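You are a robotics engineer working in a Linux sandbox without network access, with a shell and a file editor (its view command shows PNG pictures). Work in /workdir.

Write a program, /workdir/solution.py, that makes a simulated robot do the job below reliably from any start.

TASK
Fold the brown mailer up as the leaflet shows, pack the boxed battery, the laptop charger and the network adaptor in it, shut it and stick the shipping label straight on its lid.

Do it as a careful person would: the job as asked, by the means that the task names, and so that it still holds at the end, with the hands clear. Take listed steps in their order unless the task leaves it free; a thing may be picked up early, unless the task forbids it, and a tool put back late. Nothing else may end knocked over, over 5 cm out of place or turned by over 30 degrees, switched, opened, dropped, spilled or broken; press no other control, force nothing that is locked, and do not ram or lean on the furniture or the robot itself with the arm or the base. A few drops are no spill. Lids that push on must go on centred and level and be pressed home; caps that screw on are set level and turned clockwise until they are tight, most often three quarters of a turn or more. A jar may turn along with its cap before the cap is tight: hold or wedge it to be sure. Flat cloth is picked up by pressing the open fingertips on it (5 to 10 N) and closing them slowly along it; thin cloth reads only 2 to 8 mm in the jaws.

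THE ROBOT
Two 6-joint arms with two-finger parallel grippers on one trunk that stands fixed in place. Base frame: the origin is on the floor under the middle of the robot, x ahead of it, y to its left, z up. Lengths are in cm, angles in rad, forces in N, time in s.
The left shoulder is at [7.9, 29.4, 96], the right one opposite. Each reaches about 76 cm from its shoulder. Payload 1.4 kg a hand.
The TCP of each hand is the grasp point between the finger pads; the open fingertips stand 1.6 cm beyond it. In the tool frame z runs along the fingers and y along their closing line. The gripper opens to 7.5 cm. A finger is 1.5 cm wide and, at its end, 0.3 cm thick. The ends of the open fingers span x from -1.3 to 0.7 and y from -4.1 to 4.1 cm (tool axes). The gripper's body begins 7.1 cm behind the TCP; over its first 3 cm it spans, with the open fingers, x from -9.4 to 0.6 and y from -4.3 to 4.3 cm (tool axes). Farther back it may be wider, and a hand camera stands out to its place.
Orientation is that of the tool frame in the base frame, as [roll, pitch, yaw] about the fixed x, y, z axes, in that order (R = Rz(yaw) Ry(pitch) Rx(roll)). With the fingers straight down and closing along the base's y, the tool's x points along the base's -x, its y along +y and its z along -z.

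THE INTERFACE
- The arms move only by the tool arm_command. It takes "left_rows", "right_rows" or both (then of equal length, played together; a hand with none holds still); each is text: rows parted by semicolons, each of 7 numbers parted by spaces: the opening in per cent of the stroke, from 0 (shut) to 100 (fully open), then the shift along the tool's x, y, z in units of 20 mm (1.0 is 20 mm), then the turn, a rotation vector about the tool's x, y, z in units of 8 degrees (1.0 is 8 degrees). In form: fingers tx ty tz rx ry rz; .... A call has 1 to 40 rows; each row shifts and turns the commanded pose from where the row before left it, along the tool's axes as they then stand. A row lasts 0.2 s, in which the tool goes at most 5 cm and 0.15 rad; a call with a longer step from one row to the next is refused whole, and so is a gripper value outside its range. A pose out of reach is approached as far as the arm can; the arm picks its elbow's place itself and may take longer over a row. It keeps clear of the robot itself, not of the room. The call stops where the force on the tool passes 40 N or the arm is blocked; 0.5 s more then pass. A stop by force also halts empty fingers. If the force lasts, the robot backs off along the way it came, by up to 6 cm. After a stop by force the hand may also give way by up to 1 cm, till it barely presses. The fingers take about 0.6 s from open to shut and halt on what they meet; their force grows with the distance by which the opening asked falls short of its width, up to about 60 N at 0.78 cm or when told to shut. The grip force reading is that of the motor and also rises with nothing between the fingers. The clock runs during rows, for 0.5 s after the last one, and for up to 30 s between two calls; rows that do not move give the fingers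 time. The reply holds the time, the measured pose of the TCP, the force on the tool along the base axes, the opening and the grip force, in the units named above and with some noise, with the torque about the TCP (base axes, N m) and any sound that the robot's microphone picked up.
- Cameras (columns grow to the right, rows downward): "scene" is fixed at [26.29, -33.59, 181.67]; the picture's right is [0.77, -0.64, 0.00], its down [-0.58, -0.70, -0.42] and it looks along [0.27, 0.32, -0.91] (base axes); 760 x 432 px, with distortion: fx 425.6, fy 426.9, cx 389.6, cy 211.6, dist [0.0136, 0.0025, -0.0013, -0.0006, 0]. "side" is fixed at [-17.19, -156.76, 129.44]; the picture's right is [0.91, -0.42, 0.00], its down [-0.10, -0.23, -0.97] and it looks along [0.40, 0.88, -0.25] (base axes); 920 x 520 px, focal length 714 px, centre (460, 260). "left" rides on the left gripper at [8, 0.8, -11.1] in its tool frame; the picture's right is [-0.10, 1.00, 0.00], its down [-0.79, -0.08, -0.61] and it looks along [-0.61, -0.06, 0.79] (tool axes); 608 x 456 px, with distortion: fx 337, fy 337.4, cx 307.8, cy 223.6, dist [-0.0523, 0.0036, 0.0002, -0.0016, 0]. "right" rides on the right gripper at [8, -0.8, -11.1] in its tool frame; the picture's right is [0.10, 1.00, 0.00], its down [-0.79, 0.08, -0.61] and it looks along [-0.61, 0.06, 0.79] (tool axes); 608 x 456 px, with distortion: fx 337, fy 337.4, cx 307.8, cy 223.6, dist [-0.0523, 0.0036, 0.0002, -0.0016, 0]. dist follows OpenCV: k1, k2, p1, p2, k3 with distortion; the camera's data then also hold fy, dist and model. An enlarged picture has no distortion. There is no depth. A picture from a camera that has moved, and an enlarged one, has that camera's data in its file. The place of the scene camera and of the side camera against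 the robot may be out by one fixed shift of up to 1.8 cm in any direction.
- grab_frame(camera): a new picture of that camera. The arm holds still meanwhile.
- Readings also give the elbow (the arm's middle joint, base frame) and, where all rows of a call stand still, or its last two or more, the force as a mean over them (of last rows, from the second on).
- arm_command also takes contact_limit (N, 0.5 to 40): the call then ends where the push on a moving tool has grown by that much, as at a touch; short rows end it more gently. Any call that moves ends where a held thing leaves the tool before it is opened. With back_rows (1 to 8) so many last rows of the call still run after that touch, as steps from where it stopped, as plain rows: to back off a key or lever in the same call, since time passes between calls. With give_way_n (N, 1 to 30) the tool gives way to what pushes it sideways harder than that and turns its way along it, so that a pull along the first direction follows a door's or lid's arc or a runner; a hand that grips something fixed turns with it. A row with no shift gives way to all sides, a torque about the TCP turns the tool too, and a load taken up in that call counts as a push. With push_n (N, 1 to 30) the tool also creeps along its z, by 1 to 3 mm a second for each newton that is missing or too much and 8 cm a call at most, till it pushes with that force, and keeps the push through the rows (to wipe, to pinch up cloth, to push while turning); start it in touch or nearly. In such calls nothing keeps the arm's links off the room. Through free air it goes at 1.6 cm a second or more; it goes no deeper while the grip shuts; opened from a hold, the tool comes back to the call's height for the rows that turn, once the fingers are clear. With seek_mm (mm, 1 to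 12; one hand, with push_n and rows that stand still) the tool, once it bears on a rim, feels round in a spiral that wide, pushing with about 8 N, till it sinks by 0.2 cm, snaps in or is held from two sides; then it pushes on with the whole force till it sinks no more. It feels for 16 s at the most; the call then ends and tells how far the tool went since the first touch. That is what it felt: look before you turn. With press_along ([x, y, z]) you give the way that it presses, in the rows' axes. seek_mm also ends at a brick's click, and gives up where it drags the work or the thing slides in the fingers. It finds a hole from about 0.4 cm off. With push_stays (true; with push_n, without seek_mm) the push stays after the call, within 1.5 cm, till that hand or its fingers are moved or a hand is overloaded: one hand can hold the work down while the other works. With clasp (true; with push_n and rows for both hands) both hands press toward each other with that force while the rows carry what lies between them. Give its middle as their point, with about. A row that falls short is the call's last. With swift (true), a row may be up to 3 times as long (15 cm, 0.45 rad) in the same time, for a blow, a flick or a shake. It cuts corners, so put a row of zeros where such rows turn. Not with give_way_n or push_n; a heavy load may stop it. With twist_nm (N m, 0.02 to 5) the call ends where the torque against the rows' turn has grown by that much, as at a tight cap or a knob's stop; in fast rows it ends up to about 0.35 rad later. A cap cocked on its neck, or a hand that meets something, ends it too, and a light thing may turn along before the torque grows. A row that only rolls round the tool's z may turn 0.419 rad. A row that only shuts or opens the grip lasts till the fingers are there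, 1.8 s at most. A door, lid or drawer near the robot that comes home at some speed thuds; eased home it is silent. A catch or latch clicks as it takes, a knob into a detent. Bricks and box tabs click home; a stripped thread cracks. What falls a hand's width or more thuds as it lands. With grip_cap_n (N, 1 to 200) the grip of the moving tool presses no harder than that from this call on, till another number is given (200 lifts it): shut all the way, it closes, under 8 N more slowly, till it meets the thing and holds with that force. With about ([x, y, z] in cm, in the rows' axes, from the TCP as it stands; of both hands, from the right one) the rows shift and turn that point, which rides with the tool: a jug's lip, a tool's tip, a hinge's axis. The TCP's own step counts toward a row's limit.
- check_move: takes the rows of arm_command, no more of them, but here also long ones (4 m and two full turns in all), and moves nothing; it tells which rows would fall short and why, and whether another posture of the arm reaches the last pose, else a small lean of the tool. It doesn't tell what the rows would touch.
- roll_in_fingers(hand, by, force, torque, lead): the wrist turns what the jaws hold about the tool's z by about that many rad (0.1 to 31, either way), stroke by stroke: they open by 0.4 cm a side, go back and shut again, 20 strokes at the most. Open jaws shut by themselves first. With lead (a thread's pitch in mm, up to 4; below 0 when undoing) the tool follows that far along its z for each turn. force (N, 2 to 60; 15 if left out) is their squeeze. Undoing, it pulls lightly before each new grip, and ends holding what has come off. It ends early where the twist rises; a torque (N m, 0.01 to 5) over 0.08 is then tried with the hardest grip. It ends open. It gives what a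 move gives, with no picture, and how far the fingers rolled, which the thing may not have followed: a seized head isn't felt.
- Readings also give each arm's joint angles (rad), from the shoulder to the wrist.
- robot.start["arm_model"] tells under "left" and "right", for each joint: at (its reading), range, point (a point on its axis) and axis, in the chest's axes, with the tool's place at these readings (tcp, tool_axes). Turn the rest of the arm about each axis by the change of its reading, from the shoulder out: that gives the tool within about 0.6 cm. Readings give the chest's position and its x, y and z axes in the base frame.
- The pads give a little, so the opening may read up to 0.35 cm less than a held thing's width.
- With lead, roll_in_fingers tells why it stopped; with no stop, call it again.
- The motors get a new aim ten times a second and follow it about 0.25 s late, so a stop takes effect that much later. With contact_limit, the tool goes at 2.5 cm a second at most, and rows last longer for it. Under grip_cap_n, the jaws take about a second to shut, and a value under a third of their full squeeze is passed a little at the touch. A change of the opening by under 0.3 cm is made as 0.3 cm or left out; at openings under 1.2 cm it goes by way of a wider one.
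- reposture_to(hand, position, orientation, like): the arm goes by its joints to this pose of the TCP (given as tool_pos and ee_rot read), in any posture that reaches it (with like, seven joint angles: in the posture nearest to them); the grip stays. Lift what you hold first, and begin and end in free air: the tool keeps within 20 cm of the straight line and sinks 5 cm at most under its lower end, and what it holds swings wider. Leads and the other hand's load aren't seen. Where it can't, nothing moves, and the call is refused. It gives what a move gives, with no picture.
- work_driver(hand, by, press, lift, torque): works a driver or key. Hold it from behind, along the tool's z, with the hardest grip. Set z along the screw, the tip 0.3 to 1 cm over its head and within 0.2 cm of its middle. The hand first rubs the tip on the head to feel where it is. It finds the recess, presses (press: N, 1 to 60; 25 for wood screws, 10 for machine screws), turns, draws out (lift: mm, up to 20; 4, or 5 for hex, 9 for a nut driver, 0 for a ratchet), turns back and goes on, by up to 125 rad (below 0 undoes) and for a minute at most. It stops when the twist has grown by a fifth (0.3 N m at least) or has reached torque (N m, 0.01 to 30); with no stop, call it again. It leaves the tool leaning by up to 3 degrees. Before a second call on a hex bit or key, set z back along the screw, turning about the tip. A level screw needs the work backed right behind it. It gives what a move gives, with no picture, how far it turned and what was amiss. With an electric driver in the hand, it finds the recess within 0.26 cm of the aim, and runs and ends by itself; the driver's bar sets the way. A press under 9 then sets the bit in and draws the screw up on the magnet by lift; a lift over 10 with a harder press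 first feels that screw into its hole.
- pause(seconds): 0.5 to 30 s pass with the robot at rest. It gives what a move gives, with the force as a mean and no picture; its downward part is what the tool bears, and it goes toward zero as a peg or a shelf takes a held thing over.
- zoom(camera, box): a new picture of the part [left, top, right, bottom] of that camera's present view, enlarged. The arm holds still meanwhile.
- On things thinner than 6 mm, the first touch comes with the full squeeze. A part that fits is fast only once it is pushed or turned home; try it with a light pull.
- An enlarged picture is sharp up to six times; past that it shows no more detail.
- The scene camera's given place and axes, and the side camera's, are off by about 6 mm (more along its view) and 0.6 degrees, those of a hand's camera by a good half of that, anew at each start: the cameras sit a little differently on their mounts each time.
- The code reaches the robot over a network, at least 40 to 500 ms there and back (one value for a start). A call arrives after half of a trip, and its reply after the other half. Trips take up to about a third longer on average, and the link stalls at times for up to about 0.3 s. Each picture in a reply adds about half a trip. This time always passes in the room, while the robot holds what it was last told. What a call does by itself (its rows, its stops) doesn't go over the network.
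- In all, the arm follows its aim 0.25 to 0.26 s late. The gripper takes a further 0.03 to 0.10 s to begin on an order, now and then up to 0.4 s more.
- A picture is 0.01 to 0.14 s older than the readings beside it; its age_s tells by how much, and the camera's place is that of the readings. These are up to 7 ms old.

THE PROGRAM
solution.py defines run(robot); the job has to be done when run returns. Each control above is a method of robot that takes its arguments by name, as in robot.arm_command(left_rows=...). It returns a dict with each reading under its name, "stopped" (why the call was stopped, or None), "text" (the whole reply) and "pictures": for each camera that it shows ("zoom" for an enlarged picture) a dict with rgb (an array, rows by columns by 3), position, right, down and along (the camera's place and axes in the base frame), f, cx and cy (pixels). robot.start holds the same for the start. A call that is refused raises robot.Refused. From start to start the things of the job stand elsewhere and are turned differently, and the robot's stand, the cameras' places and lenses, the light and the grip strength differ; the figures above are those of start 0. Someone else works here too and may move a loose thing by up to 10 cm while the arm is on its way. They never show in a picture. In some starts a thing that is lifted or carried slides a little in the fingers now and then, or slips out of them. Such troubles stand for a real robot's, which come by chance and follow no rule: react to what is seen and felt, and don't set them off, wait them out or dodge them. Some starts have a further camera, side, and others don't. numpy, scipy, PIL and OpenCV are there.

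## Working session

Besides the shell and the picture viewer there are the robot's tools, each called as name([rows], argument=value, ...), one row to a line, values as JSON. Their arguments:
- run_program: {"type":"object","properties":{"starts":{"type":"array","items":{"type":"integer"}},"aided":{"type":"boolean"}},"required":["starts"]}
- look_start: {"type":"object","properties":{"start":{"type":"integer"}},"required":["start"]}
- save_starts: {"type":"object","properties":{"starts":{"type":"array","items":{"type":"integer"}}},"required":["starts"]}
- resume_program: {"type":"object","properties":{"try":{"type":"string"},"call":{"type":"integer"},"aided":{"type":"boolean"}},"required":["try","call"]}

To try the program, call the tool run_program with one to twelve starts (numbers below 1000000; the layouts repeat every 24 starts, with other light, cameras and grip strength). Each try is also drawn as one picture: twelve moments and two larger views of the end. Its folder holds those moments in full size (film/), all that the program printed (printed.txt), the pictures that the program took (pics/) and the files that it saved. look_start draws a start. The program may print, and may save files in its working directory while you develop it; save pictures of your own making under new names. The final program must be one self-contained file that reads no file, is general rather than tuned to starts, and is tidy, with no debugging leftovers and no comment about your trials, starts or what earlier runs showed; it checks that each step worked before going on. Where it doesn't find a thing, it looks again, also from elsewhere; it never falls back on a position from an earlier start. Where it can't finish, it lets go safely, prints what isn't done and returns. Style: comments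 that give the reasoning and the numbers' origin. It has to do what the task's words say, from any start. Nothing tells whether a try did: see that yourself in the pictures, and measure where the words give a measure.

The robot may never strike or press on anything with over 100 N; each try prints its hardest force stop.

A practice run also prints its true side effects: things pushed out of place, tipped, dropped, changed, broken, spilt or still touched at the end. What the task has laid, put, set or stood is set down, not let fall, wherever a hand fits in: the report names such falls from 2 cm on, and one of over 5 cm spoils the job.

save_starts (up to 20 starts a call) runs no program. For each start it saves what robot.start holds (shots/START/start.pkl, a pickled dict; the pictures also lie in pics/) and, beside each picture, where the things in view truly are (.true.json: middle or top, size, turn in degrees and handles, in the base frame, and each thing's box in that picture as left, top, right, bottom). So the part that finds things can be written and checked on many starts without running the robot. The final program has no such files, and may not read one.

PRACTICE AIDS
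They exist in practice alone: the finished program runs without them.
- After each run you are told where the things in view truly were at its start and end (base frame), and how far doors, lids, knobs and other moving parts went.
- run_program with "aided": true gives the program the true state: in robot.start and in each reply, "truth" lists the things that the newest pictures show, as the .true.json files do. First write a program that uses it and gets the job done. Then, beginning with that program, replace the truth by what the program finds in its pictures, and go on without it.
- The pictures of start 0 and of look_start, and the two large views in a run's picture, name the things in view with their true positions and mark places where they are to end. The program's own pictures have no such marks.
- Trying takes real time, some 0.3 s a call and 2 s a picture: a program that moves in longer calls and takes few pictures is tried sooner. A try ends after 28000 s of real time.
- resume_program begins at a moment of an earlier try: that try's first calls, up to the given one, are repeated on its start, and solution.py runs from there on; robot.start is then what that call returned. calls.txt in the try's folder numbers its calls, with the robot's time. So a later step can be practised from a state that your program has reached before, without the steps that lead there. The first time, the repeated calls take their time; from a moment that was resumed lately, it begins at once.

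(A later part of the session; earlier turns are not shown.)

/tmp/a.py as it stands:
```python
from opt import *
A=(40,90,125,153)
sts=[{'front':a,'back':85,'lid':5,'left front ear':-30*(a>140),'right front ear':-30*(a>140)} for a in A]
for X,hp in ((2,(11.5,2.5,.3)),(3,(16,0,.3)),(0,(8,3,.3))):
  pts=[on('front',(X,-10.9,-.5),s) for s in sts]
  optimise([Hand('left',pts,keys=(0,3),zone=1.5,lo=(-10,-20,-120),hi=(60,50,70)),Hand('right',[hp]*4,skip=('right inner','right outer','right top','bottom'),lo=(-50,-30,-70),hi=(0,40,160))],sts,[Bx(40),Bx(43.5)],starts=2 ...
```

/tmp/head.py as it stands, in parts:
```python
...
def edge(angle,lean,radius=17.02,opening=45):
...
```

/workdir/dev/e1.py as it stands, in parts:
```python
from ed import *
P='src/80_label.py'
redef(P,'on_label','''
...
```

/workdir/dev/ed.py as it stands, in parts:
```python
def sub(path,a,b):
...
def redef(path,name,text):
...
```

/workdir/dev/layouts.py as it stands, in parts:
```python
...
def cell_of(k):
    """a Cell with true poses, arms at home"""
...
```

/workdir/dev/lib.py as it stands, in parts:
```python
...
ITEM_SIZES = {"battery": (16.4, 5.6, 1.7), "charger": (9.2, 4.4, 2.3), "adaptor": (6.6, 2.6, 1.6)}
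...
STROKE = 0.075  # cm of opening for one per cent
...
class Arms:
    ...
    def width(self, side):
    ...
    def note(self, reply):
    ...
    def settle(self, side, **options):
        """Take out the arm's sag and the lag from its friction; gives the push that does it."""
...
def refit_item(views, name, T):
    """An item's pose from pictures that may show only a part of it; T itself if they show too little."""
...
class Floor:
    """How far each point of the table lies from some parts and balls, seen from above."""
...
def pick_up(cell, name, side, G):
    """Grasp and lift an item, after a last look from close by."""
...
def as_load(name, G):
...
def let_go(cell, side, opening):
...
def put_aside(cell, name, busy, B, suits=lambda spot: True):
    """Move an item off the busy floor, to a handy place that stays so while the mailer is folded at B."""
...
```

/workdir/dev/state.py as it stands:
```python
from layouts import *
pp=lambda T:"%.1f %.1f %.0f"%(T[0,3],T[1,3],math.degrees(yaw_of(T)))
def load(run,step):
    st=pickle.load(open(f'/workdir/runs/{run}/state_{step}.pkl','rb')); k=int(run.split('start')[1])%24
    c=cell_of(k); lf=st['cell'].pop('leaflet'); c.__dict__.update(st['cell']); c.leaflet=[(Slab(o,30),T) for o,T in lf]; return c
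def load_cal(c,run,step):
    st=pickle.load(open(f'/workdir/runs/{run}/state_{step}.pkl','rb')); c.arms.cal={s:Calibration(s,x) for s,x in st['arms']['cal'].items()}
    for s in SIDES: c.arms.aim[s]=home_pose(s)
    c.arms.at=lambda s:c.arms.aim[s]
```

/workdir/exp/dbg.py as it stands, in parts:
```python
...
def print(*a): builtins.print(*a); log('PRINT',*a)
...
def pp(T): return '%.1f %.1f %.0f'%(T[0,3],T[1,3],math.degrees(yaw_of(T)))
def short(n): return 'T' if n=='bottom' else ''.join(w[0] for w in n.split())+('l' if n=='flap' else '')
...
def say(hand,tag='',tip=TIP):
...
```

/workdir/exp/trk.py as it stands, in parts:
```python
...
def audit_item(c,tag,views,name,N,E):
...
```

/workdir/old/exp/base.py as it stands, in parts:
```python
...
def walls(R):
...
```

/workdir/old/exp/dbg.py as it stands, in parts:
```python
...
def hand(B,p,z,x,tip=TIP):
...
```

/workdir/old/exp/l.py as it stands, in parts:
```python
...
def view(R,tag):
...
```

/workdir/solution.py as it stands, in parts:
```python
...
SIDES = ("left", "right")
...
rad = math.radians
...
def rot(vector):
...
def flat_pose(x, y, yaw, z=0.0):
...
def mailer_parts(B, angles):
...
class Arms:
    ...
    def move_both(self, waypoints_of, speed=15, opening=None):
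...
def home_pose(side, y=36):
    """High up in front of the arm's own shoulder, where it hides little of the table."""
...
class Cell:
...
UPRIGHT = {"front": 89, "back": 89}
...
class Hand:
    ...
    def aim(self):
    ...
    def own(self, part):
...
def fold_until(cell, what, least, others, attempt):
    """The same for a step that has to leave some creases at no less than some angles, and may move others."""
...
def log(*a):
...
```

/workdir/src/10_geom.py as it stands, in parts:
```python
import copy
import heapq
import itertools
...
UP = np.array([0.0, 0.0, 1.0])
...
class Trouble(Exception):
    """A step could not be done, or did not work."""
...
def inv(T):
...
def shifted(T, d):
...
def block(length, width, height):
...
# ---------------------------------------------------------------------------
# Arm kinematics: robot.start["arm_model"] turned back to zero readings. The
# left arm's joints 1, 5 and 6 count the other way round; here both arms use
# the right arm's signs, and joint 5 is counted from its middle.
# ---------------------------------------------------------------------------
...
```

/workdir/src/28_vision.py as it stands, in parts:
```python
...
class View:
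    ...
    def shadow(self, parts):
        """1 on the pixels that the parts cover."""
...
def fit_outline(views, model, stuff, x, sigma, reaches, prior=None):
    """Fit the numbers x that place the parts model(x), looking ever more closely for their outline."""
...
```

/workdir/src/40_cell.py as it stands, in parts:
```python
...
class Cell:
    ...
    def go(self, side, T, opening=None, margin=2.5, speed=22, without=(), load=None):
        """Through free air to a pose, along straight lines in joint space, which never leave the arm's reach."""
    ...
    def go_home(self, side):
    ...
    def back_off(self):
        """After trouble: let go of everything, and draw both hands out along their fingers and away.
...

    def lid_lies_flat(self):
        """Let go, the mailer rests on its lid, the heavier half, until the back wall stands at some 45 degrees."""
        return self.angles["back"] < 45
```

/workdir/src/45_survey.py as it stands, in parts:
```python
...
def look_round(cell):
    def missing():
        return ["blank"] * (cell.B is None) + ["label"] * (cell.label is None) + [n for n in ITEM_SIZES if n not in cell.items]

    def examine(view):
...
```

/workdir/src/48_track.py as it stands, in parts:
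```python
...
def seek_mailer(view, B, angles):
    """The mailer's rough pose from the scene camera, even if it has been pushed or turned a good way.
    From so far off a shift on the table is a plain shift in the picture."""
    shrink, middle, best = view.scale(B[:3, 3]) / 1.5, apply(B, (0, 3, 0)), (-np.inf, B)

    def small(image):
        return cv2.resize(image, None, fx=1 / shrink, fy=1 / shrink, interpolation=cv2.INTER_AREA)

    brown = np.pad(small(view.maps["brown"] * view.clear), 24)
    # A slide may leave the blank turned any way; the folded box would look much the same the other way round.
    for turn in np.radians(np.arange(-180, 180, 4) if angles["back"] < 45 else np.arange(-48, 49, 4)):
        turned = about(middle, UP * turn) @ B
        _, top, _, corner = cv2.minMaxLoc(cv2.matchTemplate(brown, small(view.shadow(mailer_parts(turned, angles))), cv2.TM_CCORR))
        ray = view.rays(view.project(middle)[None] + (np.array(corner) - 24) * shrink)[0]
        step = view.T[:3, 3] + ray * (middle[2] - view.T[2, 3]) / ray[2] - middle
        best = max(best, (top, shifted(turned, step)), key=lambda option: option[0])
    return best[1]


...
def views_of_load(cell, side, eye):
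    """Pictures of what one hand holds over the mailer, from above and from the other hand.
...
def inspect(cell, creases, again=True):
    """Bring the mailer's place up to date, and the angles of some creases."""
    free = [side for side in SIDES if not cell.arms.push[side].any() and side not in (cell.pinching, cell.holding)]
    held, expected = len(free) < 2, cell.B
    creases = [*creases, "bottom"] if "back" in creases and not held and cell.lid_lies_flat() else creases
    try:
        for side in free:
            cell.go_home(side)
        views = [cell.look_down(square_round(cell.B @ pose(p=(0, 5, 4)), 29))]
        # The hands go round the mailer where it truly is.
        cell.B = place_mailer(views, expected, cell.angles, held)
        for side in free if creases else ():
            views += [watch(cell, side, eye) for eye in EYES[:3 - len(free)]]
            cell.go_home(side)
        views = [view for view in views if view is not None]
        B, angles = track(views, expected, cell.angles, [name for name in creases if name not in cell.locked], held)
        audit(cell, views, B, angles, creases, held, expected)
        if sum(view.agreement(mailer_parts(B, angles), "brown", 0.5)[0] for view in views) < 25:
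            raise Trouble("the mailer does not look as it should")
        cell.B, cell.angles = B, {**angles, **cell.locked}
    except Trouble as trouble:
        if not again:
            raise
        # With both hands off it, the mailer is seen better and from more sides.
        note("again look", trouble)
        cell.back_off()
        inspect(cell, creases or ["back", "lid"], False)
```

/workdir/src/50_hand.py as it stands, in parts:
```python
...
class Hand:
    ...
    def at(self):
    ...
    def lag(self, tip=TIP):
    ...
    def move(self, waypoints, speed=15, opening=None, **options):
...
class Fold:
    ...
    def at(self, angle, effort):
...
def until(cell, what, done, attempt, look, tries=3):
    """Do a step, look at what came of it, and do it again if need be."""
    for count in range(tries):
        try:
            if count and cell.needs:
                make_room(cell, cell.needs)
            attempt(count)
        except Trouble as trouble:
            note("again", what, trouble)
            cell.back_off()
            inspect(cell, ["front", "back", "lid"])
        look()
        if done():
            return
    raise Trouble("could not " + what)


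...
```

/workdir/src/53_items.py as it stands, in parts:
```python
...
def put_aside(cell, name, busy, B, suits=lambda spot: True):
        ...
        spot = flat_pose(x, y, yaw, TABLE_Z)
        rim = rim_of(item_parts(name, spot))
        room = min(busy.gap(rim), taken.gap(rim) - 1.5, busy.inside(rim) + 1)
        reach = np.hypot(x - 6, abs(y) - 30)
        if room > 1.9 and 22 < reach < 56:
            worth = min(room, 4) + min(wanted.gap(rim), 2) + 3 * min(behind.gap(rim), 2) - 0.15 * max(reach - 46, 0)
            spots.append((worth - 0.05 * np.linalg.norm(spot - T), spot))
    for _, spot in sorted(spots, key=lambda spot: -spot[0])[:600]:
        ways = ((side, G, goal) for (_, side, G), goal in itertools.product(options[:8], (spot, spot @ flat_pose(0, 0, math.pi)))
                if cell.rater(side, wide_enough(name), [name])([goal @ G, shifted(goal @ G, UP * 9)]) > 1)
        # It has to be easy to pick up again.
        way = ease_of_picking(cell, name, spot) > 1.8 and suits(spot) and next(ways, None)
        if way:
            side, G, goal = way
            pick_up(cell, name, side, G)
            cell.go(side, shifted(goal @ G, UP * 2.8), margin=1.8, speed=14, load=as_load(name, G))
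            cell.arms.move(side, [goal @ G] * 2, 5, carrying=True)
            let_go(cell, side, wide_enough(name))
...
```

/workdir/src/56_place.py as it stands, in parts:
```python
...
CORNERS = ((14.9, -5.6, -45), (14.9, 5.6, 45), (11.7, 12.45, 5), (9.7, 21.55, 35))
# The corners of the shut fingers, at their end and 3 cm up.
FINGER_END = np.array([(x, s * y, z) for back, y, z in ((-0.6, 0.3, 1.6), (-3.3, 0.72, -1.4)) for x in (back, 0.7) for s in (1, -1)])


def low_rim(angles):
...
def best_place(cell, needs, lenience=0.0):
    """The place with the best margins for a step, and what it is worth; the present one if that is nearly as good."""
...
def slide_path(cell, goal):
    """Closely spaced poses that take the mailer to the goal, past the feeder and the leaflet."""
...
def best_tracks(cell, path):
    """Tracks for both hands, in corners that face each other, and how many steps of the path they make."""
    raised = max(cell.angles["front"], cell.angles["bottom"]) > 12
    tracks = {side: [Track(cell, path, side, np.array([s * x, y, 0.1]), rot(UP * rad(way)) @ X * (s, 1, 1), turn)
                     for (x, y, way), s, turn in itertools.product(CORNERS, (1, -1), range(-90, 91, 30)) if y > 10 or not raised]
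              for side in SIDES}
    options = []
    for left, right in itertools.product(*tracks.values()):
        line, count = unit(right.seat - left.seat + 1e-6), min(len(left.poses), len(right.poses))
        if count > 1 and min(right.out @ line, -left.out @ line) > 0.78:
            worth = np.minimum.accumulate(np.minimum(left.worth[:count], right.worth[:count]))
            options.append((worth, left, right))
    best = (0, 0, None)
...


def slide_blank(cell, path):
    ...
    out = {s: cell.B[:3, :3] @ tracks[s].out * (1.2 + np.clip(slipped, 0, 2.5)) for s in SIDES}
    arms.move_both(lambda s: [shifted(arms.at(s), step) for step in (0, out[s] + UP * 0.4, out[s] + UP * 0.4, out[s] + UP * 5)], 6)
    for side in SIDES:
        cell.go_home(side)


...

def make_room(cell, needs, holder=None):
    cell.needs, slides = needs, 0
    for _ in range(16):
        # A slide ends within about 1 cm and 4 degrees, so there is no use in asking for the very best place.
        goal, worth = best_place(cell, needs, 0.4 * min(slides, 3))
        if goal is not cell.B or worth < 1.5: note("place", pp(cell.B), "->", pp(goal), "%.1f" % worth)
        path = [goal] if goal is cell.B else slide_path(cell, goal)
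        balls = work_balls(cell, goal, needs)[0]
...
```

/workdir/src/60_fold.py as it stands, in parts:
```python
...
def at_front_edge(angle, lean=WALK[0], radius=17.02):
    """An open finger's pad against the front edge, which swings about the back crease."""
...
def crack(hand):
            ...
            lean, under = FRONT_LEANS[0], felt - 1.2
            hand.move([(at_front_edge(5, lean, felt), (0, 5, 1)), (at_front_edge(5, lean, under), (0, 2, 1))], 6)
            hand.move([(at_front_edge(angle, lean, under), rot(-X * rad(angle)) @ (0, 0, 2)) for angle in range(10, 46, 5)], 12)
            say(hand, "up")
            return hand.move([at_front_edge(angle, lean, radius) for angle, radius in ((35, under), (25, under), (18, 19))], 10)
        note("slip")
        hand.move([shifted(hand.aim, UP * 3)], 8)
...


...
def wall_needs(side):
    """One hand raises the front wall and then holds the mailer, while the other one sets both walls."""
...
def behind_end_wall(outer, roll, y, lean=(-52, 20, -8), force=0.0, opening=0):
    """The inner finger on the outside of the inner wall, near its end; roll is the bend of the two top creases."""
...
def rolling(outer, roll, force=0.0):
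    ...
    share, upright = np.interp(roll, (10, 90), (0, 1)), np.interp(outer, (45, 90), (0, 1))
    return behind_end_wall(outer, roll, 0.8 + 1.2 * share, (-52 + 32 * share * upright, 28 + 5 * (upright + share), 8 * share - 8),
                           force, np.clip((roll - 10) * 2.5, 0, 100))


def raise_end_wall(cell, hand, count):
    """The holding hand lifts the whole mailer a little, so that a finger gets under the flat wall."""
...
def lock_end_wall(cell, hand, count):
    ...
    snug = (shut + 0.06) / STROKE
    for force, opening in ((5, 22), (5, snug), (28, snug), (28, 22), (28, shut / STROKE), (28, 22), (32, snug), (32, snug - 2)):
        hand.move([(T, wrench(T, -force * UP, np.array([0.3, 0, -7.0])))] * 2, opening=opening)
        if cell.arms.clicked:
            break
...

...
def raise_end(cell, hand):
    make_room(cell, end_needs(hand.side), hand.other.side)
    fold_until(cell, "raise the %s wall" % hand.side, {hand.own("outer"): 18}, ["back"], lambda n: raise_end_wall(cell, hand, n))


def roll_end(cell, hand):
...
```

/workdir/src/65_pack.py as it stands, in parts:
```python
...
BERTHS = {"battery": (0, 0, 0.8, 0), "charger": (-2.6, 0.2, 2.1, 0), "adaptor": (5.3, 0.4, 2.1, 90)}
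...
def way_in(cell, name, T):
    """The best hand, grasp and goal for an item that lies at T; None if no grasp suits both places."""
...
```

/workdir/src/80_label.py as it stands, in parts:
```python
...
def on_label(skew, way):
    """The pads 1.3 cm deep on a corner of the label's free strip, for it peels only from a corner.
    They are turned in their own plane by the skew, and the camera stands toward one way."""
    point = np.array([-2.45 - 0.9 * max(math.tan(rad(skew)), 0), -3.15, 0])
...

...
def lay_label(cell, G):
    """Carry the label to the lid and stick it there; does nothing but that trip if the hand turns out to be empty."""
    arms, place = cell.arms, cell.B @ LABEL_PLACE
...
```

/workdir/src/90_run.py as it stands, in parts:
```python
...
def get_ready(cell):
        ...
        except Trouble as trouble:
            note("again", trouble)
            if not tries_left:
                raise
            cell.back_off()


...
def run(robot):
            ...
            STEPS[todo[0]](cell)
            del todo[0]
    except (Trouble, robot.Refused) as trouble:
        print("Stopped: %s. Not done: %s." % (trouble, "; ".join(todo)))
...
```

```bash
cd /workdir; cat > /tmp/e.py <<'E'
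from ed import *
redef('src/65_pack.py','put_in','''
def lower_in(cell, name, side, G, goal):
    """Aim a held item at its berth and bring it down there; tells whether it got there, and else lifts it out again."""
    # The lid leans back, so the way in is straight down from just above the walls.
    arms, up = cell.arms, UP * (9.8 - BERTHS[name][2])
    cell.go(side, shifted(goal @ G, up), margin=1.5, speed=14, load=as_load(name, G))
    push = arms.settle(side, carrying=True) * (1, 1, 0)
    # The lid's wings come down on the battery unless it lies within 0.8 cm of the middle.
    views = views_of_load(cell, side, (12, -20, 30))
    held = refit_item(views, name, arms.at(side) @ inv(G))
    audit_item(cell, "load", views, name, arms.at(side) @ inv(G), held)
    T = goal @ inv(held) @ arms.at(side)
    arms.move(side, [(shifted(T, up), push)] * 2 + [(shifted(T, UP * 3), push)], 4, carrying=True)
    push = arms.settle(side, carrying=True) * (1, 1, 0) if arms.lag(side)[2] > -1.2 else push
    arms.move(side, [(T, push)] * 2, 4, carrying=True)
    if arms.lag(side)[2] < -0.7:
        arms.move(side, [(T, push - 5 * UP)] * 3, 4, carrying=True)  # the fingers rub on the walls
    say(Hand(cell, side), "down")
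    if arms.width(side) < 1:
        raise Trouble("the %s has slipped out of the fingers" % name)
    # Caught on a wall or on the charger, it would stop at least 2.3 cm short.
    if arms.lag(side)[2] > -1.6:
        return True
    arms.move(side, [shifted(T, up)], 5, carrying=True)
    return False


def put_in(cell, name):
    way = way_in(cell, name, cell.items[name])
    if way is None:
        # From another place, or with the other hand, it will go in.
        return put_aside(cell, name, Floor(cell, [(block(46, 36, 1), cell.B)]), cell.B, lambda spot: way_in(cell, name, spot))
    side, G, goal = way
    pick_up(cell, name, side, G)
    if not any(lower_in(cell, name, side, G, goal) for _ in range(3)):
        raise Trouble("the %s did not go in" % name)
    let_go(cell, side, (ITEM_SIZES[name][1] + (0.35 if name == "battery" else 0.6)) / STROKE)
    cell.packed.append(name)
    cell.go_home(side)
''')
sub('src/40_cell.py','''    def lid_lies_flat(self):''','''    def recover(self, trouble):
        print("Setback: %s." % trouble)
        self.back_off()

    def lid_lies_flat(self):''')
sub('src/48_track.py','''        note("again look", trouble)
        cell.back_off()
''','''        cell.recover(trouble)
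''')
sub('src/50_hand.py','''            note("again", what, trouble)
            cell.back_off()
''','''            cell.recover(trouble)
''')
sub('src/50_hand.py','''            return
    raise Trouble("could not " + what)''','''            return
        print("Still to do: %s." % what)
    raise Trouble("could not " + what)''')
sub('src/56_place.py','''            note("again", trouble)
            cell.back_off()
''','''            cell.recover(trouble)
''')
sub('src/56_place.py','''        goal, worth = best_place(cell, needs, 0.4 * min(slides, 3))
        if goal is not cell.B or worth < 1.5: note("place", pp(cell.B), "->", pp(goal), "%.1f" % worth)
''','''        goal = best_place(cell, needs, 0.4 * min(slides, 3))[0]
        if goal is not cell.B: note("place", pp(cell.B), "->", pp(goal))
''')
sub('src/56_place.py','''def make_room(cell, needs, holder=None):
''','''def make_room(cell, needs, holder=None):
    """Slide the mailer and set items aside until the hands are free for the poses that a step needs."""
''')
sub('src/80_label.py','''            note("again", trouble)
            cell.back_off()
''','''            cell.recover(trouble)
''')
sub('src/80_label.py','''    """Carry the label to the lid and stick it there; does nothing but that trip if the hand turns out to be empty."""''','''    """Carry the label to the lid, see how it sits in the fingers, and lay it down from its far edge."""''')
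sub('src/80_label.py','''    They are turned in their own plane by the skew, and the camera stands toward one way."""''','''    They are turned in their own plane by the skew; way ("right" or "left") is the side on which the camera stands."""''')
sub('src/90_run.py','''            note("again", trouble)
            if not tries_left:
                raise
            cell.back_off()
''','''            if not tries_left:
                raise
            cell.recover(trouble)
''')
sub('src/90_run.py','''            del todo[0]
''','''            print("Done: %s." % todo.pop(0))
''')
sub('src/90_run.py','''        cell.back_off()
    else:
        print("The mailer is folded, packed, shut and labelled.")''','''        cell.back_off()''')
sub('src/10_geom.py','''import copy
''','''"""Fold a roll-end mailer as its leaflet shows, pack three items in it, shut it and label it.

The arms are soft and their readings are some degrees off, so they and the scene camera are first calibrated on the
flat blank. From then on a model of the mailer, with one angle for each crease, is fitted to pictures after every
step: it tells whether the step worked, where the hands have to go next, and what they must keep clear of.
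"""
import copy
''')
sub('src/10_geom.py','''# Arm kinematics: robot.start["arm_model"] turned back to zero readings. The
# left arm's joints 1, 5 and 6 count the other way round; here both arms use
# the right arm's signs, and joint 5 is counted from its middle.''','''# Arm kinematics: the figures of robot.start["arm_model"], turned back to zero
# readings. Joint angles are always worked out from the tool's pose, so both
# arms can share the right arm's signs; joint 5 is counted from its middle.''')
E
cd dev; PYTHONPATH=. python3 /tmp/e.py; cd ..; python3 build.py; python3 dev/names.py; awk 'length>125{print FILENAME":"FNR": "length}' src/*.py; cat src/28_vision.py
```

```text
unused []
long lines 4 lines 2716
src/45_survey.py:154: 127
src/48_track.py:45: 131
src/53_items.py:181: 129
src/56_place.py:11: 133
src/56_place.py:115: 129
src/56_place.py:166: 131
src/60_fold.py:45: 128
src/60_fold.py:47: 128
src/60_fold.py:260: 131
src/60_fold.py:352: 128
src/60_fold.py:371: 129
src/65_pack.py:84: 126


# ---------------------------------------------------------------------------
# Pictures
# ---------------------------------------------------------------------------
TABLE_COLOUR = np.array([86, 112, 130], np.float32)


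class View:
    """An undistorted picture with its camera's pose T (x right, y down, z along).
    Its maps are +1 where a pixel surely shows that stuff, -1 where it surely doesn't, and 0 where it can't tell."""

    def __init__(self, picture):
        u, _, vt = np.linalg.svd(np.column_stack([picture["right"], picture["down"], picture["along"]]))
        self.T = pose(u @ vt, picture["position"])
        self.f = np.array([picture["f"], picture.get("fy", picture["f"])], float)
        self.c = np.array([picture["cx"], picture["cy"]], float) - 0.5
        rgb = np.asarray(picture["rgb"], np.float32)
        self.size = np.array(rgb.shape[1::-1])
        K = np.array([[self.f[0], 0, self.c[0]], [0, self.f[1], self.c[1]], [0, 0, 1]])
        dist = np.array(picture.get("dist", np.zeros(5)), float)
        maps = cv2.initUndistortRectifyMap(K, dist, None, K, rgb.shape[1::-1], cv2.CV_32FC1)
        rgb = cv2.GaussianBlur(cv2.remap(rgb, *maps, cv2.INTER_LINEAR, borderMode=cv2.BORDER_REPLICATE), (0, 0), 0.7)
        # The blue table top is the grey card that takes out each camera's brightness and colour cast.
        blue = rgb[..., 2] > 1.25 * rgb[..., 0] + 5
        if blue.mean() > 0.02:
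            rgb *= TABLE_COLOUR / np.median(rgb[blue], 0)
        self.bright = rgb.mean(-1)
        self.slopes = [cv2.Sobel(np.log(self.bright + 15), cv2.CV_32F, *way, scale=1 / 8) for way in ((1, 0), (0, 1))]
        # Warmth is 0.2 or more on cardboard, up to 0.13 on the floor, 0 on white and black,
        # -0.2 on the table and -0.45 on the battery's blue end.
        warm = (rgb[..., 0] - rgb[..., 2]) / (rgb[..., 0] + rgb[..., 2] + 20)
        grey = (0.105 - abs(warm)) / 0.045
        white = np.minimum(grey, (self.bright - 110) / 30)
        stuff = {"card": warm / 0.16, "brown": (warm - 0.155) / 0.04, "table": (0.11 - abs(warm + 0.21)) / 0.05,
                 "white": white, "battery": np.maximum(white, (-0.31 - warm) / 0.05),
                 "dark": np.minimum(grey, (125 - self.bright) / 30)}
        stuff["thing"] = -np.maximum(stuff["brown"], stuff["table"])
        self.maps = {name: np.clip(m, -1, 1) for name, m in stuff.items()}
        # Print, and the blur between the battery's white and its blue, would pass for edges.
        for name in ("thing", "battery"):
            self.maps[name] = cv2.morphologyEx(self.maps[name], cv2.MORPH_CLOSE, np.ones((5, 5)))
        self.clear = np.ones_like(warm)

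    def project(self, points, T=None):
        P = apply(inv(self.T if T is None else T), points)
        return P[..., :2] / np.maximum(P[..., 2:], 0.5) * self.f + self.c

    def rays(self, pixels):
        n = (pixels - self.c) / self.f
        return np.column_stack([n, np.ones(len(n))]) @ self.T[:3, :3].T

    def scale(self, point):
        """Pixels to a centimetre at that point."""
        return self.f[0] / max(apply(inv(self.T), point)[2], 5.0)

    def hide(self, balls):
        for (*centre, radius), depth in zip(balls, apply(inv(self.T), balls[:, :3])[:, 2]):
            if depth > radius + 2:
                u, v = np.clip(self.project(centre), -4000, 4000)
                cv2.circle(self.clear, (round(u), round(v)), math.ceil(radius * self.f[0] / depth), 0, -1)

    def read(self, image, pixels):
        """An image's values at some pixels; 0 outside of the picture and where the robot is in the way."""
        pixels = np.float32(np.atleast_2d(pixels[..., 0])), np.float32(np.atleast_2d(pixels[..., 1]))
        return cv2.remap(image, *pixels, cv2.INTER_LINEAR) * cv2.remap(self.clear, *pixels, cv2.INTER_NEAREST)

    def plan(self, stuff, z, centre, half, fineness):
        """A map laid on the level z, seen from above: rows run along x and columns along y."""
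        steps = np.arange(-round(half * fineness), round(half * fineness) + 1) / fineness
        grid = np.stack(np.broadcast_arrays(centre[0] + steps[:, None], centre[1] + steps, z), -1)
        return self.read(self.maps[stuff], self.project(grid))

    def outline(self, parts):
        """Points where the parts stand out against their background: each one's part, its place on that part,
        its pixel and the outward direction there."""
        index = np.concatenate([np.full(len(slab.rims), i) for i, (slab, _) in enumerate(parts)])
        local = np.vstack([slab.rims for slab, _ in parts])
        pixels = self.project(np.vstack([apply(T, slab.rims) for slab, T in parts]))
        along = self.project(np.vstack([apply(T, slab.rims + 0.05 * np.tile(slab.along, (2, 1))) for slab, T in parts]))
        middles = self.project(np.array([apply(T, slab.corners.mean(0)) for slab, T in parts]))
        out = (along - pixels)[:, ::-1] * (1, -1)
        out *= (np.sign((out * (pixels - middles[index])).sum(1)) / (np.linalg.norm(out, axis=1) + 1e-9))[:, None]
        keep = np.flatnonzero(self.read(self.clear, pixels)[0] > 0.9)
        for beyond in (0.3, 4):
            keep = keep[np.isinf(first_hit(self.T[:3, 3], self.rays(pixels[keep] + out[keep] * beyond), planes_of(parts)))]
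        return index[keep], local[keep], pixels[keep], out[keep]

    def sightings(self, parts, stuff, reach):
        """The outline, with each pixel moved to the nearest place (within reach, cm) where the stuff truly ends."""
        index, local, pixels, out = self.outline(parts)
        if not len(index):
            return index, local, pixels, out
        n = math.ceil(reach * self.scale(parts[0][1][:3, 3])) + 5
        steps = np.arange(-n, n + 1)
        lines = self.read(self.maps[stuff], pixels[:, None] + out[:, None] * steps[:, None])
        windows = np.lib.stride_tricks.sliding_window_view(lines, 10, axis=1)
        ends = ((windows[..., 4] > 0) & (windows[..., 5] <= 0)
                & (windows[..., :5].max(-1) > 0.5) & (windows[..., 5:].min(-1) < -0.5))
        offsets = steps[4:-5] + windows[..., 4] / np.maximum(windows[..., 4] - windows[..., 5], 1e-6)
        offset = np.take_along_axis(offsets, np.where(ends, abs(offsets), 1e9).argmin(1)[:, None], 1)
        keep = ends.any(1)
        return index[keep], local[keep], (pixels + out * offset)[keep], out[keep]

    def misfit(self, sightings, parts, T=None):
        """By how many centimetres the parts miss the sightings."""
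        index, local, pixels, out = sightings
        frames = np.array([F for _, F in parts])[index]
        points = np.einsum("nij,nj->ni", frames[:, :3, :3], local) + frames[:, :3, 3]
        return ((self.project(points, T) - pixels) * out).sum(1) / self.scale(parts[0][1][:3, 3])

    def agreement(self, parts, stuff, within=0.2):
        """How many points of the parts' outline the picture confirms, and which share of those in view that is."""
        good = (abs(self.misfit(self.sightings(parts, stuff, within), parts)) < within).sum()
        return good, good / max(len(self.outline(parts)[0]), 1)

    def shadow(self, parts):
        """1 on the pixels that the parts cover."""
        mask = np.zeros_like(self.clear)
        for slab, T in parts:
            corners = np.clip(self.project(apply(T, slab.corners)), -4000, 4000)
            cv2.fillConvexPoly(mask, cv2.convexHull(np.int32(corners * 8)), 1, shift=3)
        return mask

    def edge_support(self, parts):
        """How many centimetres of the panels' visible edges show as a step in brightness, less those that don't."""
        points = np.vstack([apply(T, slab.rim) for slab, T in parts])
        along = np.vstack([slab.along @ T[:3, :3].T for slab, T in parts])
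        inward = np.vstack([np.cross(UP, slab.along) @ T[:3, :3].T for slab, T in parts])
        rays = points - self.T[:3, 3]
        seen = (1 - first_hit(self.T[:3, 3], rays, planes_of(parts))) * np.linalg.norm(rays, axis=1) < 0.7
        pixels = self.project(points[seen])
        across = (self.project(points[seen] + 0.7 * along[seen]) - pixels)[:, ::-1] * (1, -1)
        length = np.linalg.norm(across, axis=1) + 1e-6
        across, scale = across / length[:, None], self.scale(points[0])
        steps = np.linspace(-0.45, 0.45, 9)
        lines = pixels[:, None] + across[:, None] * steps[:, None] * scale
        slope = abs(sum(self.read(image, lines) * way[:, None] for image, way in zip(self.slopes, across.T)))
        # A change of 6 % from one pixel to the next is well above the grain.
        shows = (np.minimum(slope / 0.06, 1) * (1 - 3 * steps ** 2)).max(1)
        not_card = np.minimum(self.read(self.maps["brown"], self.project((points + 0.6 * inward)[seen]))[0], 0)
        return ((shows - 0.5 + not_card) * self.read(self.clear, pixels)[0] * length).sum() / scale


def fit_outline(views, model, stuff, x, sigma, reaches, prior=None):
    """Fit the numbers x that place the parts model(x), looking ever more closely for their outline."""
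    x, sigma = np.array(x, float), np.array(sigma, float)
    prior = x if prior is None else prior
    for reach in reaches:
        seen = [view.sightings(model(x), stuff, reach) for view in views]

        def residuals(y):
            parts = model(y)
            return np.concatenate([view.misfit(s, parts) for view, s in zip(views, seen)])

        x, spread = adjust(residuals, x, prior, sigma, reach / 5)
    return x, spread


def search(view, patterns, z, centre, half, yaws, fineness):
    """The level pose, within a square, at which patterns fit best, and how well (up to 1).
    A pattern is a stuff with the outlines that it fills; a border 1 cm wide round them has to be free of it."""
    r = math.ceil((max(np.linalg.norm(o, axis=1).max() for _, outlines in patterns for o in outlines) + 1.5) * fineness)
    plans = [view.plan(stuff, z, centre, half + r / fineness, fineness) for stuff, _ in patterns]
    disc = cv2.getStructuringElement(cv2.MORPH_ELLIPSE, (2 * math.ceil(fineness) + 1,) * 2)
    best = (-np.inf, None)
    for yaw in yaws:
        score = 0
        for plan, (_, outlines) in zip(plans, patterns):
            inside = np.zeros((2 * r + 1, 2 * r + 1), np.float32)
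            for outline in outlines:
                corners = outline @ rot(UP * yaw)[:2, :2].T * fineness + r
                cv2.fillConvexPoly(inside, np.int32(corners[:, ::-1] * 16), 1, shift=4)
            border = cv2.dilate(inside, disc) - inside
            score = score + cv2.matchTemplate(plan, inside / inside.sum() - border / border.sum(), cv2.TM_CCORR)
        _, top, _, (j, i) = cv2.minMaxLoc(score / 2 / len(patterns))
        if top > best[0]:
            x, y = np.asarray(centre[:2]) + (np.array([i, j]) - (len(score) - 1) / 2) / fineness
            best = (top, (x, y, yaw))
    return np.array(best[1]), best[0]
```

```bash
cd /workdir; cat exp/a.py; grep -n "again\|def note\|def log\|back_off" exp/dbg.py
```

```text
def d_ready(c):
    get_ready(c)
    if TR:
        DEV['G']=c.B@inv(true_box())
        log('  edge %.1f'%c.table[0],*['%s %s;'%(n[0],perr(T,true_pose_of(n),180)) for n,T in c.items.items()],perr(c.label,true_pose_of('label')))
def d_pack(c):
    pack_all(c)
    if TR: log('  packed',*map(item_in_box,ITEM_SIZES))
def d_label(c):
    try: stick_label(c)
    finally:
        t=TR.get('shipping label')
        if t: log('  label',apply(inv(true_box())@DEV['G'],t['centre']),'%.1f'%(t['yaw']-TR['brown mailer']['yaw']),t['tilt'],np.array(t['foot_top_z'])-74)
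def run(robot):
    steps_run(robot,[('ready',d_ready),('walls',fold_walls),('ears',fold_in_ears),('ends',fold_ends),('pack',d_pack),('close',close_up),('label',d_label)],dict(peek=0))
3:def log(*a):
12:    def note(s,r):
53:def note(*a): log('  ',*a)
```

```bash
cd /workdir; cat > /tmp/e.py <<'E'
from ed import *
sub('src/48_track.py','''        _, top, _, corner = cv2.minMaxLoc(cv2.matchTemplate(brown, small(view.shadow(mailer_parts(turned, angles))), cv2.TM_CCORR))
''','''        pattern = small(view.shadow(mailer_parts(turned, angles)))
        _, top, _, corner = cv2.minMaxLoc(cv2.matchTemplate(brown, pattern, cv2.TM_CCORR))
''')
sub('src/53_items.py','''        ways = ((side, G, goal) for (_, side, G), goal in itertools.product(options[:8], (spot, spot @ flat_pose(0, 0, math.pi)))
''','''        ways = ((side, G, goal) for _, side, G in options[:8] for goal in (spot, spot @ flat_pose(0, 0, math.pi))
''')
sub('src/56_place.py','''FINGER_END = np.array([(x, s * y, z) for back, y, z in ((-0.6, 0.3, 1.6), (-3.3, 0.72, -1.4)) for x in (back, 0.7) for s in (1, -1)])
''','''FINGER_END = np.array([(x, s * y, z) for back, y, z in ((-0.6, 0.3, 1.6), (-3.3, 0.72, -1.4))
                       for x in (back, 0.7) for s in (1, -1)])
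''')
sub('src/56_place.py','''                     for (x, y, way), s, turn in itertools.product(CORNERS, (1, -1), range(-90, 91, 30)) if y > 10 or not raised]
''','''                     for x, y, way in CORNERS if y > 10 or not raised for s in (1, -1) for turn in range(-90, 91, 30)]
''')
sub('src/56_place.py','''    arms.move_both(lambda s: [shifted(arms.at(s), step) for step in (0, out[s] + UP * 0.4, out[s] + UP * 0.4, out[s] + UP * 5)], 6)
''','''    arms.move_both(lambda s: [arms.at(s)] + [shifted(arms.at(s), out[s] + UP * z) for z in (0.4, 0.4, 5)], 6)
''')
sub('src/60_fold.py','''    return behind_end_wall(outer, roll, 0.8 + 1.2 * share, (-52 + 32 * share * upright, 28 + 5 * (upright + share), 8 * share - 8),
                           force, np.clip((roll - 10) * 2.5, 0, 100))
''','''    lean = (-52 + 32 * share * upright, 28 + 5 * (upright + share), 8 * share - 8)
    return behind_end_wall(outer, roll, 0.8 + 1.2 * share, lean, force, np.clip((roll - 10) * 2.5, 0, 100))
''')
sub('src/60_fold.py','''            hand.move([(at_front_edge(5, lean, felt), (0, 5, 1)), (at_front_edge(5, lean, under), (0, 2, 1))], 6)
            hand.move([(at_front_edge(angle, lean, under), rot(-X * rad(angle)) @ (0, 0, 2)) for angle in range(10, 46, 5)], 12)
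            say(hand, "up")
            return hand.move([at_front_edge(angle, lean, radius) for angle, radius in ((35, under), (25, under), (18, 19))], 10)
''','''            hand.move([(at_front_edge(5, lean, felt), (0, 5, 1)), (at_front_edge(5, lean, under), (0, 2, 1))], 6)
            hand.move([(at_front_edge(a, lean, under), rot(-X * rad(a)) @ (0, 0, 2)) for a in range(10, 46, 5)], 12)
            say(hand, "up")
            return hand.move([at_front_edge(a, lean, radius) for a, radius in ((35, under), (25, under), (18, 19))], 10)
''')
sub('src/60_fold.py','''    for force, opening in ((5, 22), (5, snug), (28, snug), (28, 22), (28, shut / STROKE), (28, 22), (32, snug), (32, snug - 2)):
''','''    for force, opening in ((5, 22), (5, snug), (28, snug), (28, 22), (28, shut / STROKE), (28, 22),
                           (32, snug), (32, snug - 2)):
''')
sub('src/60_fold.py','''    fold_until(cell, "raise the %s wall" % hand.side, {hand.own("outer"): 18}, ["back"], lambda n: raise_end_wall(cell, hand, n))
''','''    fold_until(cell, "raise the %s wall" % hand.side, {hand.own("outer"): 18}, ["back"],
               lambda n: raise_end_wall(cell, hand, n))
''')
sub('src/45_survey.py','''        return ["blank"] * (cell.B is None) + ["label"] * (cell.label is None) + [n for n in ITEM_SIZES if n not in cell.items]
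''','''        found = {"blank": cell.B, "label": cell.label, **{name: cell.items.get(name) for name in ITEM_SIZES}}
        return [name for name, T in found.items() if T is None]
''')
sub('src/28_vision.py','''def fit_outline(views, model, stuff, x, sigma, reaches, prior=None):''','''def fit_outline(views, model, stuff, x, sigma, reaches):''')
sub('src/28_vision.py','''    x, sigma = np.array(x, float), np.array(sigma, float)
    prior = x if prior is None else prior
''','''    x = prior = np.array(x, float)
    sigma = np.array(sigma, float)
''')
E
cd dev; PYTHONPATH=. python3 /tmp/e.py; cd ..; grep -n "prior=" src/*.py | head; cat >> exp/a.py <<'E'
def _rec(s,t): log('   again',t); s.back_off()
Cell.recover=_rec
E
python3 build.py; python3 dev/names.py; cat > /tmp/t1.py <<'E'
from state import *; import lib, glob, time; lib.note=lambda *a:0
c=load('154_start59','ends'); load_cal(c,'154_start59','ends')
d=pickle.load(open('runs/154_start59/pick_0578.pkl','rb')); c.B=d['B']; c.angles=d['A']; c.items['battery']=d['N']
c.pinching=None; c.angles.update(UPRIGHT,lid=-19)
name='battery'
side,G,goal=way_in(c,name,c.items[name]); print(side,pp(goal))
it=c.items.pop(name)
c.arms.move=lambda *a,**k:print('moved',len(a[1])); c.arms.lag=lambda s:np.zeros(3)
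c.arms.aim[side]=shifted(it@G,UP*2.8)
c.go(side,shifted(goal@G,UP*9),0,margin=1.5,load=as_load(name,G))
for p in [(24,-10),(22,-20),(25,-28),(30,-30)]:
  t=time.time()
  try: c.go(side,flat_pose(*p,0,77)@G,0,margin=1.8,load=as_load(name,G))
  except Trouble as e: print(e)
  print(time.time()-t)
c=cell_of(11); 
for s in SIDES: c.arms.aim[s]=home_pose(s)
g=best_place(c,wall_needs('right'))[0]; tr,n=best_tracks(c,slide_path(c,g)[:26]); print(n)
E
dev/py /tmp/t1.py; grep -n "say(\|note(\|audit" solution.py | head
```

```text
unused []
long lines 0 lines 2721
left 43.5 9.1 -104
moved 20
moved 32
1.4446918964385986
moved 36
1.539151906967163
the left hand can't reach its work
0.0008001327514648438
the left hand can't reach its work
0.0006203651428222656
18
632:    def note(self, reply):
637:        self.note(self.robot.pause(seconds=seconds))
644:            self.note(self.robot.reposture_to(hand=side, position=T[:3, 3].tolist(),
688:        self.note(self.robot.arm_command(**{s + "_rows": ";".join(r) for s, r in rows.items()}, **options))
```

run_program(starts=[79,82,84,85,86,83,87,74,81,89,90,92], aided=false)

```text
start 79: the program ran to its end; ended at 1886 s after 845 calls; force stops 0; side effects: none; picture: runs/155_start79/film.png
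truly, at the start (base frame, cm): brown mailer middle [47.3, 6.5, 74.1], turned -113.0 degrees; boxed battery middle [64.9, 27.1, 74.8], turned -83.0 degrees; brown mailer inside top [47.6, 6.3, 74.3], turned -113.0 degrees; laptop charger middle [47.2, 35.8, 75.1], turned 17.0 degrees; network adaptor middle [57.1, -28.1, 74.8], turned -5.0 degrees; shipping label middle [67.7, -26.7, 81.5], turned -126.0 degrees; brown mailer right inner wall middle [38.7, -13.7, 74.1], turned to 0.0 degrees (shut 90.0, open 0.0); brown mailer left front ear middle [44.3, 20.9, 74.1], turned to -0.0 degrees (shut 90.0, open 0.0); brown mailer right wall top middle [40.2, -10.1, 74.1], turned to 0.0 degrees (shut 90.0, open 0.0); brown mailer left inner wall middle [55.8, 26.6, 74.1], turned to 0.0 degrees (shut 90.0, open 0.0); brown mailer left wall top middle [54.3, 23.0, 74.1], turned to 0.0 degrees (shut 90.0, open 0.0); brown mailer left outer wall middle [52.7, 19.3, 74.1], turned to -0.0 degrees (shut 90.0, open 0.0)
truly, at the end (base frame, cm): brown mailer middle [42.2, 0.5, 74.1], turned -89.0 degrees; boxed battery middle [42.3, 0.7, 75.1], turned 91.0 degrees; brown mailer inside top [42.6, 0.5, 74.3], turned -89.0 degrees; laptop charger middle [42.2, 3.1, 77.1], turned 92.0 degrees; network adaptor middle [43.2, -4.4, 76.8], turned 1.0 degrees; shipping label middle [42.2, -0.9, 81.4], turned -87.0 degrees; brown mailer left wall top middle [42.1, 10.5, 81.5], turned to 90.0 degrees (shut 90.0, open 0.0); brown mailer right wall top middle [42.4, -9.5, 81.5], turned to 82.9 degrees (shut 90.0, open 0.0); brown mailer left front ear middle [39.3, 10.4, 77.7], turned to 89.4 degrees (shut 90.0, open 0.0); brown mailer right front ear middle [39.6, -9.6, 77.7], turned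 to 89.4 degrees (shut 90.0, open 0.0); brown mailer left outer wall middle [42.1, 10.8, 77.8], turned to 89.6 degrees (shut 90.0, open 0.0); brown mailer right outer wall middle [42.4, -9.9, 77.8], turned to 89.7 degrees (shut 90.0, open 0.0); brown mailer left inner wall middle [42.1, 10.1, 77.9], turned to 89.4 degrees (shut 90.0, open 0.0); brown mailer left lid wing middle [42.4, 9.7, 78.6], turned to 89.2 degrees (shut 90.0, open 0.0); brown mailer right inner wall middle [42.4, -9.2, 78.0], turned to 96.4 degrees (shut 90.0, open 0.0); brown mailer right lid wing middle [42.7, -8.8, 78.6], turned to 89.2 degrees (shut 90.0, open 0.0)
truly, parts that move: brown mailer right inner wall turns from 90 (shut) to 0 (open) degrees: 0 at the start, 0 to 101.9 on the way, 96.4 at the end; brown mailer left front ear turns from 90 (shut) to 0 (open) degrees: -0 at the start, -10.2 to 157.6 on the way, 89.4 at the end; brown mailer right wall top turns from 90 (shut) to 0 (open) degrees: 0 at the start, -0.3 to 92.8 on the way, 82.9 at the end; brown mailer left inner wall turns from 90 (shut) to 0 (open) degrees: 0 at the start, 0 to 110.7 on the way, 89.4 at the end; brown mailer left wall top turns from 90 (shut) to 0 (open) degrees: 0 at the start, 0 to 95.8 on the way, 90 at the end; brown mailer left outer wall turns from 90 (shut) to 0 (open) degrees: -0 at the start, -0 to 90.3 on the way, 89.6 at the end; brown mailer front wall turns from 90 (shut) to 0 (open) degrees: -0 at the start, -1.6 to 141.4 on the way, 89.3 at the end; brown mailer right front ear turns from 90 (shut) to 0 (open) degrees: -0 at the start, -10.2 to 157.1 on the way, 89.4 at the end
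Done: find the things.
Done: fold up the front and back walls.
Done: fold in the ears.
Setback: the end wall is not between the fingers.
Still to do: lock the left wall.
Done: fold and lock the end walls.
Setback: stopped in row 3 (left hand): the held thing left the tool; the commanded pose is now the measured one.
Still to do: pack the battery.
Done: pack the three items.
Done: shut the mailer.
Done: stick on the label.

start 82: the program ran to its end; ended at 1682 s after 760 calls; force stops 0; side effects: none; picture: runs/155_start82/film.png
truly, at the start (base frame, cm): brown mailer middle [38.1, -4.1, 74.1], turned -88.0 degrees; boxed battery middle [35.9, 37.7, 74.8], turned -99.0 degrees; brown mailer inside top [38.5, -4.1, 74.3], turned -88.0 degrees; laptop charger middle [62.1, 20.1, 75.1], turned -177.0 degrees; network adaptor middle [30.4, -34.3, 74.8], turned -54.0 degrees; shipping label middle [62.1, -24.1, 81.5], turned -93.0 degrees; brown mailer left front ear middle [29.2, 7.7, 74.1], turned to -0.0 degrees (shut 90.0, open 0.0); brown mailer right front ear middle [30.2, -16.6, 74.1], turned to -0.0 degrees (shut 90.0, open 0.0); brown mailer left wall top middle [37.4, 13.9, 74.1], turned to 0.0 degrees (shut 90.0, open 0.0); brown mailer left outer wall middle [37.5, 9.9, 74.1], turned to -0.0 degrees (shut 90.0, open 0.0); brown mailer left inner wall middle [37.2, 17.8, 74.1], turned to 0.0 degrees (shut 90.0, open 0.0); brown mailer right outer wall middle [38.7, -18.1, 74.1], turned to -0.0 degrees (shut 90.0, open 0.0); brown mailer front wall middle [29.6, -4.4, 74.1], turned to -0.0 degrees (shut 90.0, open 0.0); brown mailer right wall top middle [38.9, -22.1, 74.1], turned to 0.0 degrees (shut 90.0, open 0.0); brown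 mailer right inner wall middle [39.0, -25.9, 74.1], turned to 0.0 degrees (shut 90.0, open 0.0); brown mailer left back ear middle [46.0, 8.4, 74.1], turned to 0.0 degrees (shut 90.0, open 0.0)
truly, at the end (base frame, cm): brown mailer middle [34.8, 0.3, 74.1], turned -89.0 degrees; boxed battery middle [35.0, 0.9, 75.1], turned 90.0 degrees; brown mailer inside top [35.2, 0.4, 74.3], turned -89.0 degrees; laptop charger middle [34.7, 3.1, 77.1], turned 91.0 degrees; network adaptor middle [35.4, -4.9, 76.8], turned 1.0 degrees; shipping label middle [34.1, -0.8, 81.4], turned -89.0 degrees; brown mailer left wall top middle [34.7, 10.4, 81.5], turned to 80.9 degrees (shut 90.0, open 0.0); brown mailer right wall top middle [35.0, -9.7, 81.5], turned to 80.9 degrees (shut 90.0, open 0.0); brown mailer left front ear middle [31.9, 10.3, 77.7], turned to 89.4 degrees (shut 90.0, open 0.0); brown mailer left outer wall middle [34.7, 10.7, 77.8], turned to 89.7 degrees (shut 90.0, open 0.0); brown mailer right front ear middle [32.2, -9.7, 77.7], turned to 89.4 degrees (shut 90.0, open 0.0); brown mailer left inner wall middle [34.7, 10.0, 78.0], turned to 98.4 degrees (shut 90.0, open 0.0); brown mailer right outer wall middle [35.0, -10.0, 77.8], turned to 89.7 degrees (shut 90.0, open 0.0); brown mailer left lid wing middle [35.0, 9.6, 78.6], turned to 89.2 degrees (shut 90.0, open 0.0); brown mailer right inner wall middle [35.0, -9.3, 78.0], turned to 98.4 degrees (shut 90.0, open 0.0); brown mailer right lid wing middle [35.3, -8.9, 78.6], turned to 89.2 degrees (shut 90.0, open 0.0)
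truly, parts that move: brown mailer left front ear turns from 90 (shut) to 0 (open) degrees: -0 at the start, -9.8 to 156.4 on the way, 89.4 at the end; brown mailer right front ear turns from 90 (shut) to 0 (open) degrees: -0 at the start, -9.8 to 155.3 on the way, 89.4 at the end; brown mailer left wall top turns from 90 (shut) to 0 (open) degrees: 0 at the start, 0 to 91.9 on the way, 80.9 at the end; brown mailer left outer wall turns from 90 (shut) to 0 (open) degrees: -0 at the start, -0 to 90.3 on the way, 89.7 at the end; brown mailer left inner wall turns from 90 (shut) to 0 (open) degrees: 0 at the start, 0 to 109.6 on the way, 98.4 at the end; brown mailer right outer wall turns from 90 (shut) to 0 (open) degrees: -0 at the start, -0.1 to 90.3 on the way, 89.7 at the end; brown mailer front wall turns from 90 (shut) to 0 (open) degrees: -0 at the start, -0.1 to 141.2 on the way, 89.3 at the end; brown mailer right wall top turns from 90 (shut) to 0 (open) degrees: 0 at the start, -0.4 to 92.9 on the way, 80.9 at the end
Done: find the things.
Done: fold up the front and back walls.
Done: fold in the ears.
Setback: the adaptor is not between the fingers.
Done: fold and lock the end walls.
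Still to do: pack the adaptor.
Done: pack the three items.
Done: shut the mailer.
Done: stick on the label.

start 84: the program ran to its end; ended at 1867 s after 775 calls; force stops 0; side effects: none; picture: runs/155_start84/film.png
truly, at the start (base frame, cm): brown mailer middle [52.2, 8.6, 74.1], turned 109.0 degrees; boxed battery middle [66.7, 27.1, 74.8], turned -3.0 degrees; brown mailer inside top [51.8, 8.4, 74.3], turned 109.0 degrees; laptop charger middle [49.6, 35.5, 75.1], turned 153.0 degrees; network adaptor middle [38.7, -50.2, 74.8], turned 136.0 degrees; shipping label middle [66.3, -35.5, 81.5], turned -115.0 degrees; brown mailer right lid wing middle [32.4, 14.2, 74.1], turned to 0.0 degrees (shut 90.0, open 0.0); brown mailer right back ear middle [40.3, 17.2, 74.1], turned to 0.0 degrees (shut 90.0, open 0.0); brown mailer lid middle [36.2, 2.9, 74.1], turned to -0.0 degrees (shut 90.0, open 0.0); brown mailer tuck flap middle [28.7, 0.3, 74.1], turned to -0.0 degrees (shut 90.0, open 0.0); brown mailer back wall middle [44.1, 5.7, 74.1], turned to -0.0 degrees (shut 90.0, open 0.0); brown mailer right outer wall middle [47.6, 21.8, 74.1], turned to -0.0 degrees (shut 90.0, open 0.0); brown mailer right wall top middle [46.3, 25.5, 74.1], turned to 0.0 degrees (shut 90.0, open 0.0); brown mailer right inner wall middle [45.0, 29.2, 74.1], turned to 0.0 degrees (shut 90.0, open 0.0); brown mailer left lid wing middle [40.3, -8.2, 74.1], turned to 0.0 degrees (shut 90.0, open 0.0); brown mailer left back ear middle [48.3, -5.7, 74.1], turned to 0.0 degrees (shut 90.0, open 0.0)
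truly, at the end (base frame, cm): brown mailer middle [38.9, 0.4, 74.1], turned -89.0 degrees; boxed battery middle [39.2, 0.7, 75.1], turned -89.0 degrees; brown mailer inside top [39.3, 0.4, 74.3], turned -89.0 degrees; laptop charger middle [38.8, 2.9, 77.1], turned 91.0 degrees; network adaptor middle [39.2, -4.7, 76.8], turned -179.0 degrees; shipping label middle [38.2, -1.2, 81.4], turned -88.0 degrees; brown mailer left wall top middle [38.7, 10.5, 81.5], turned to 90.3 degrees (shut 90.0, open 0.0); brown mailer right wall top middle [39.2, -9.6, 81.4], turned to 91.3 degrees (shut 90.0, open 0.0); brown mailer left front ear middle [35.9, 10.4, 77.7], turned to 89.4 degrees (shut 90.0, open 0.0); brown mailer right front ear middle [36.4, -9.6, 77.7], turned to 89.4 degrees (shut 90.0, open 0.0); brown mailer left outer wall middle [38.7, 10.8, 77.8], turned to 89.6 degrees (shut 90.0, open 0.0); brown mailer right outer wall middle [39.2, -9.9, 77.8], turned to 89.6 degrees (shut 90.0, open 0.0); brown mailer left inner wall middle [38.7, 10.1, 77.9], turned to 89.2 degrees (shut 90.0, open 0.0); brown mailer left lid wing middle [39.0, 9.7, 78.6], turned to 89.2 degrees (shut 90.0, open 0.0); brown mailer right inner wall middle [39.1, -9.2, 77.9], turned to 88.1 degrees (shut 90.0, open 0.0); brown mailer right lid wing middle [39.4, -8.8, 78.6], turned to 89.2 degrees (shut 90.0, open 0.0)
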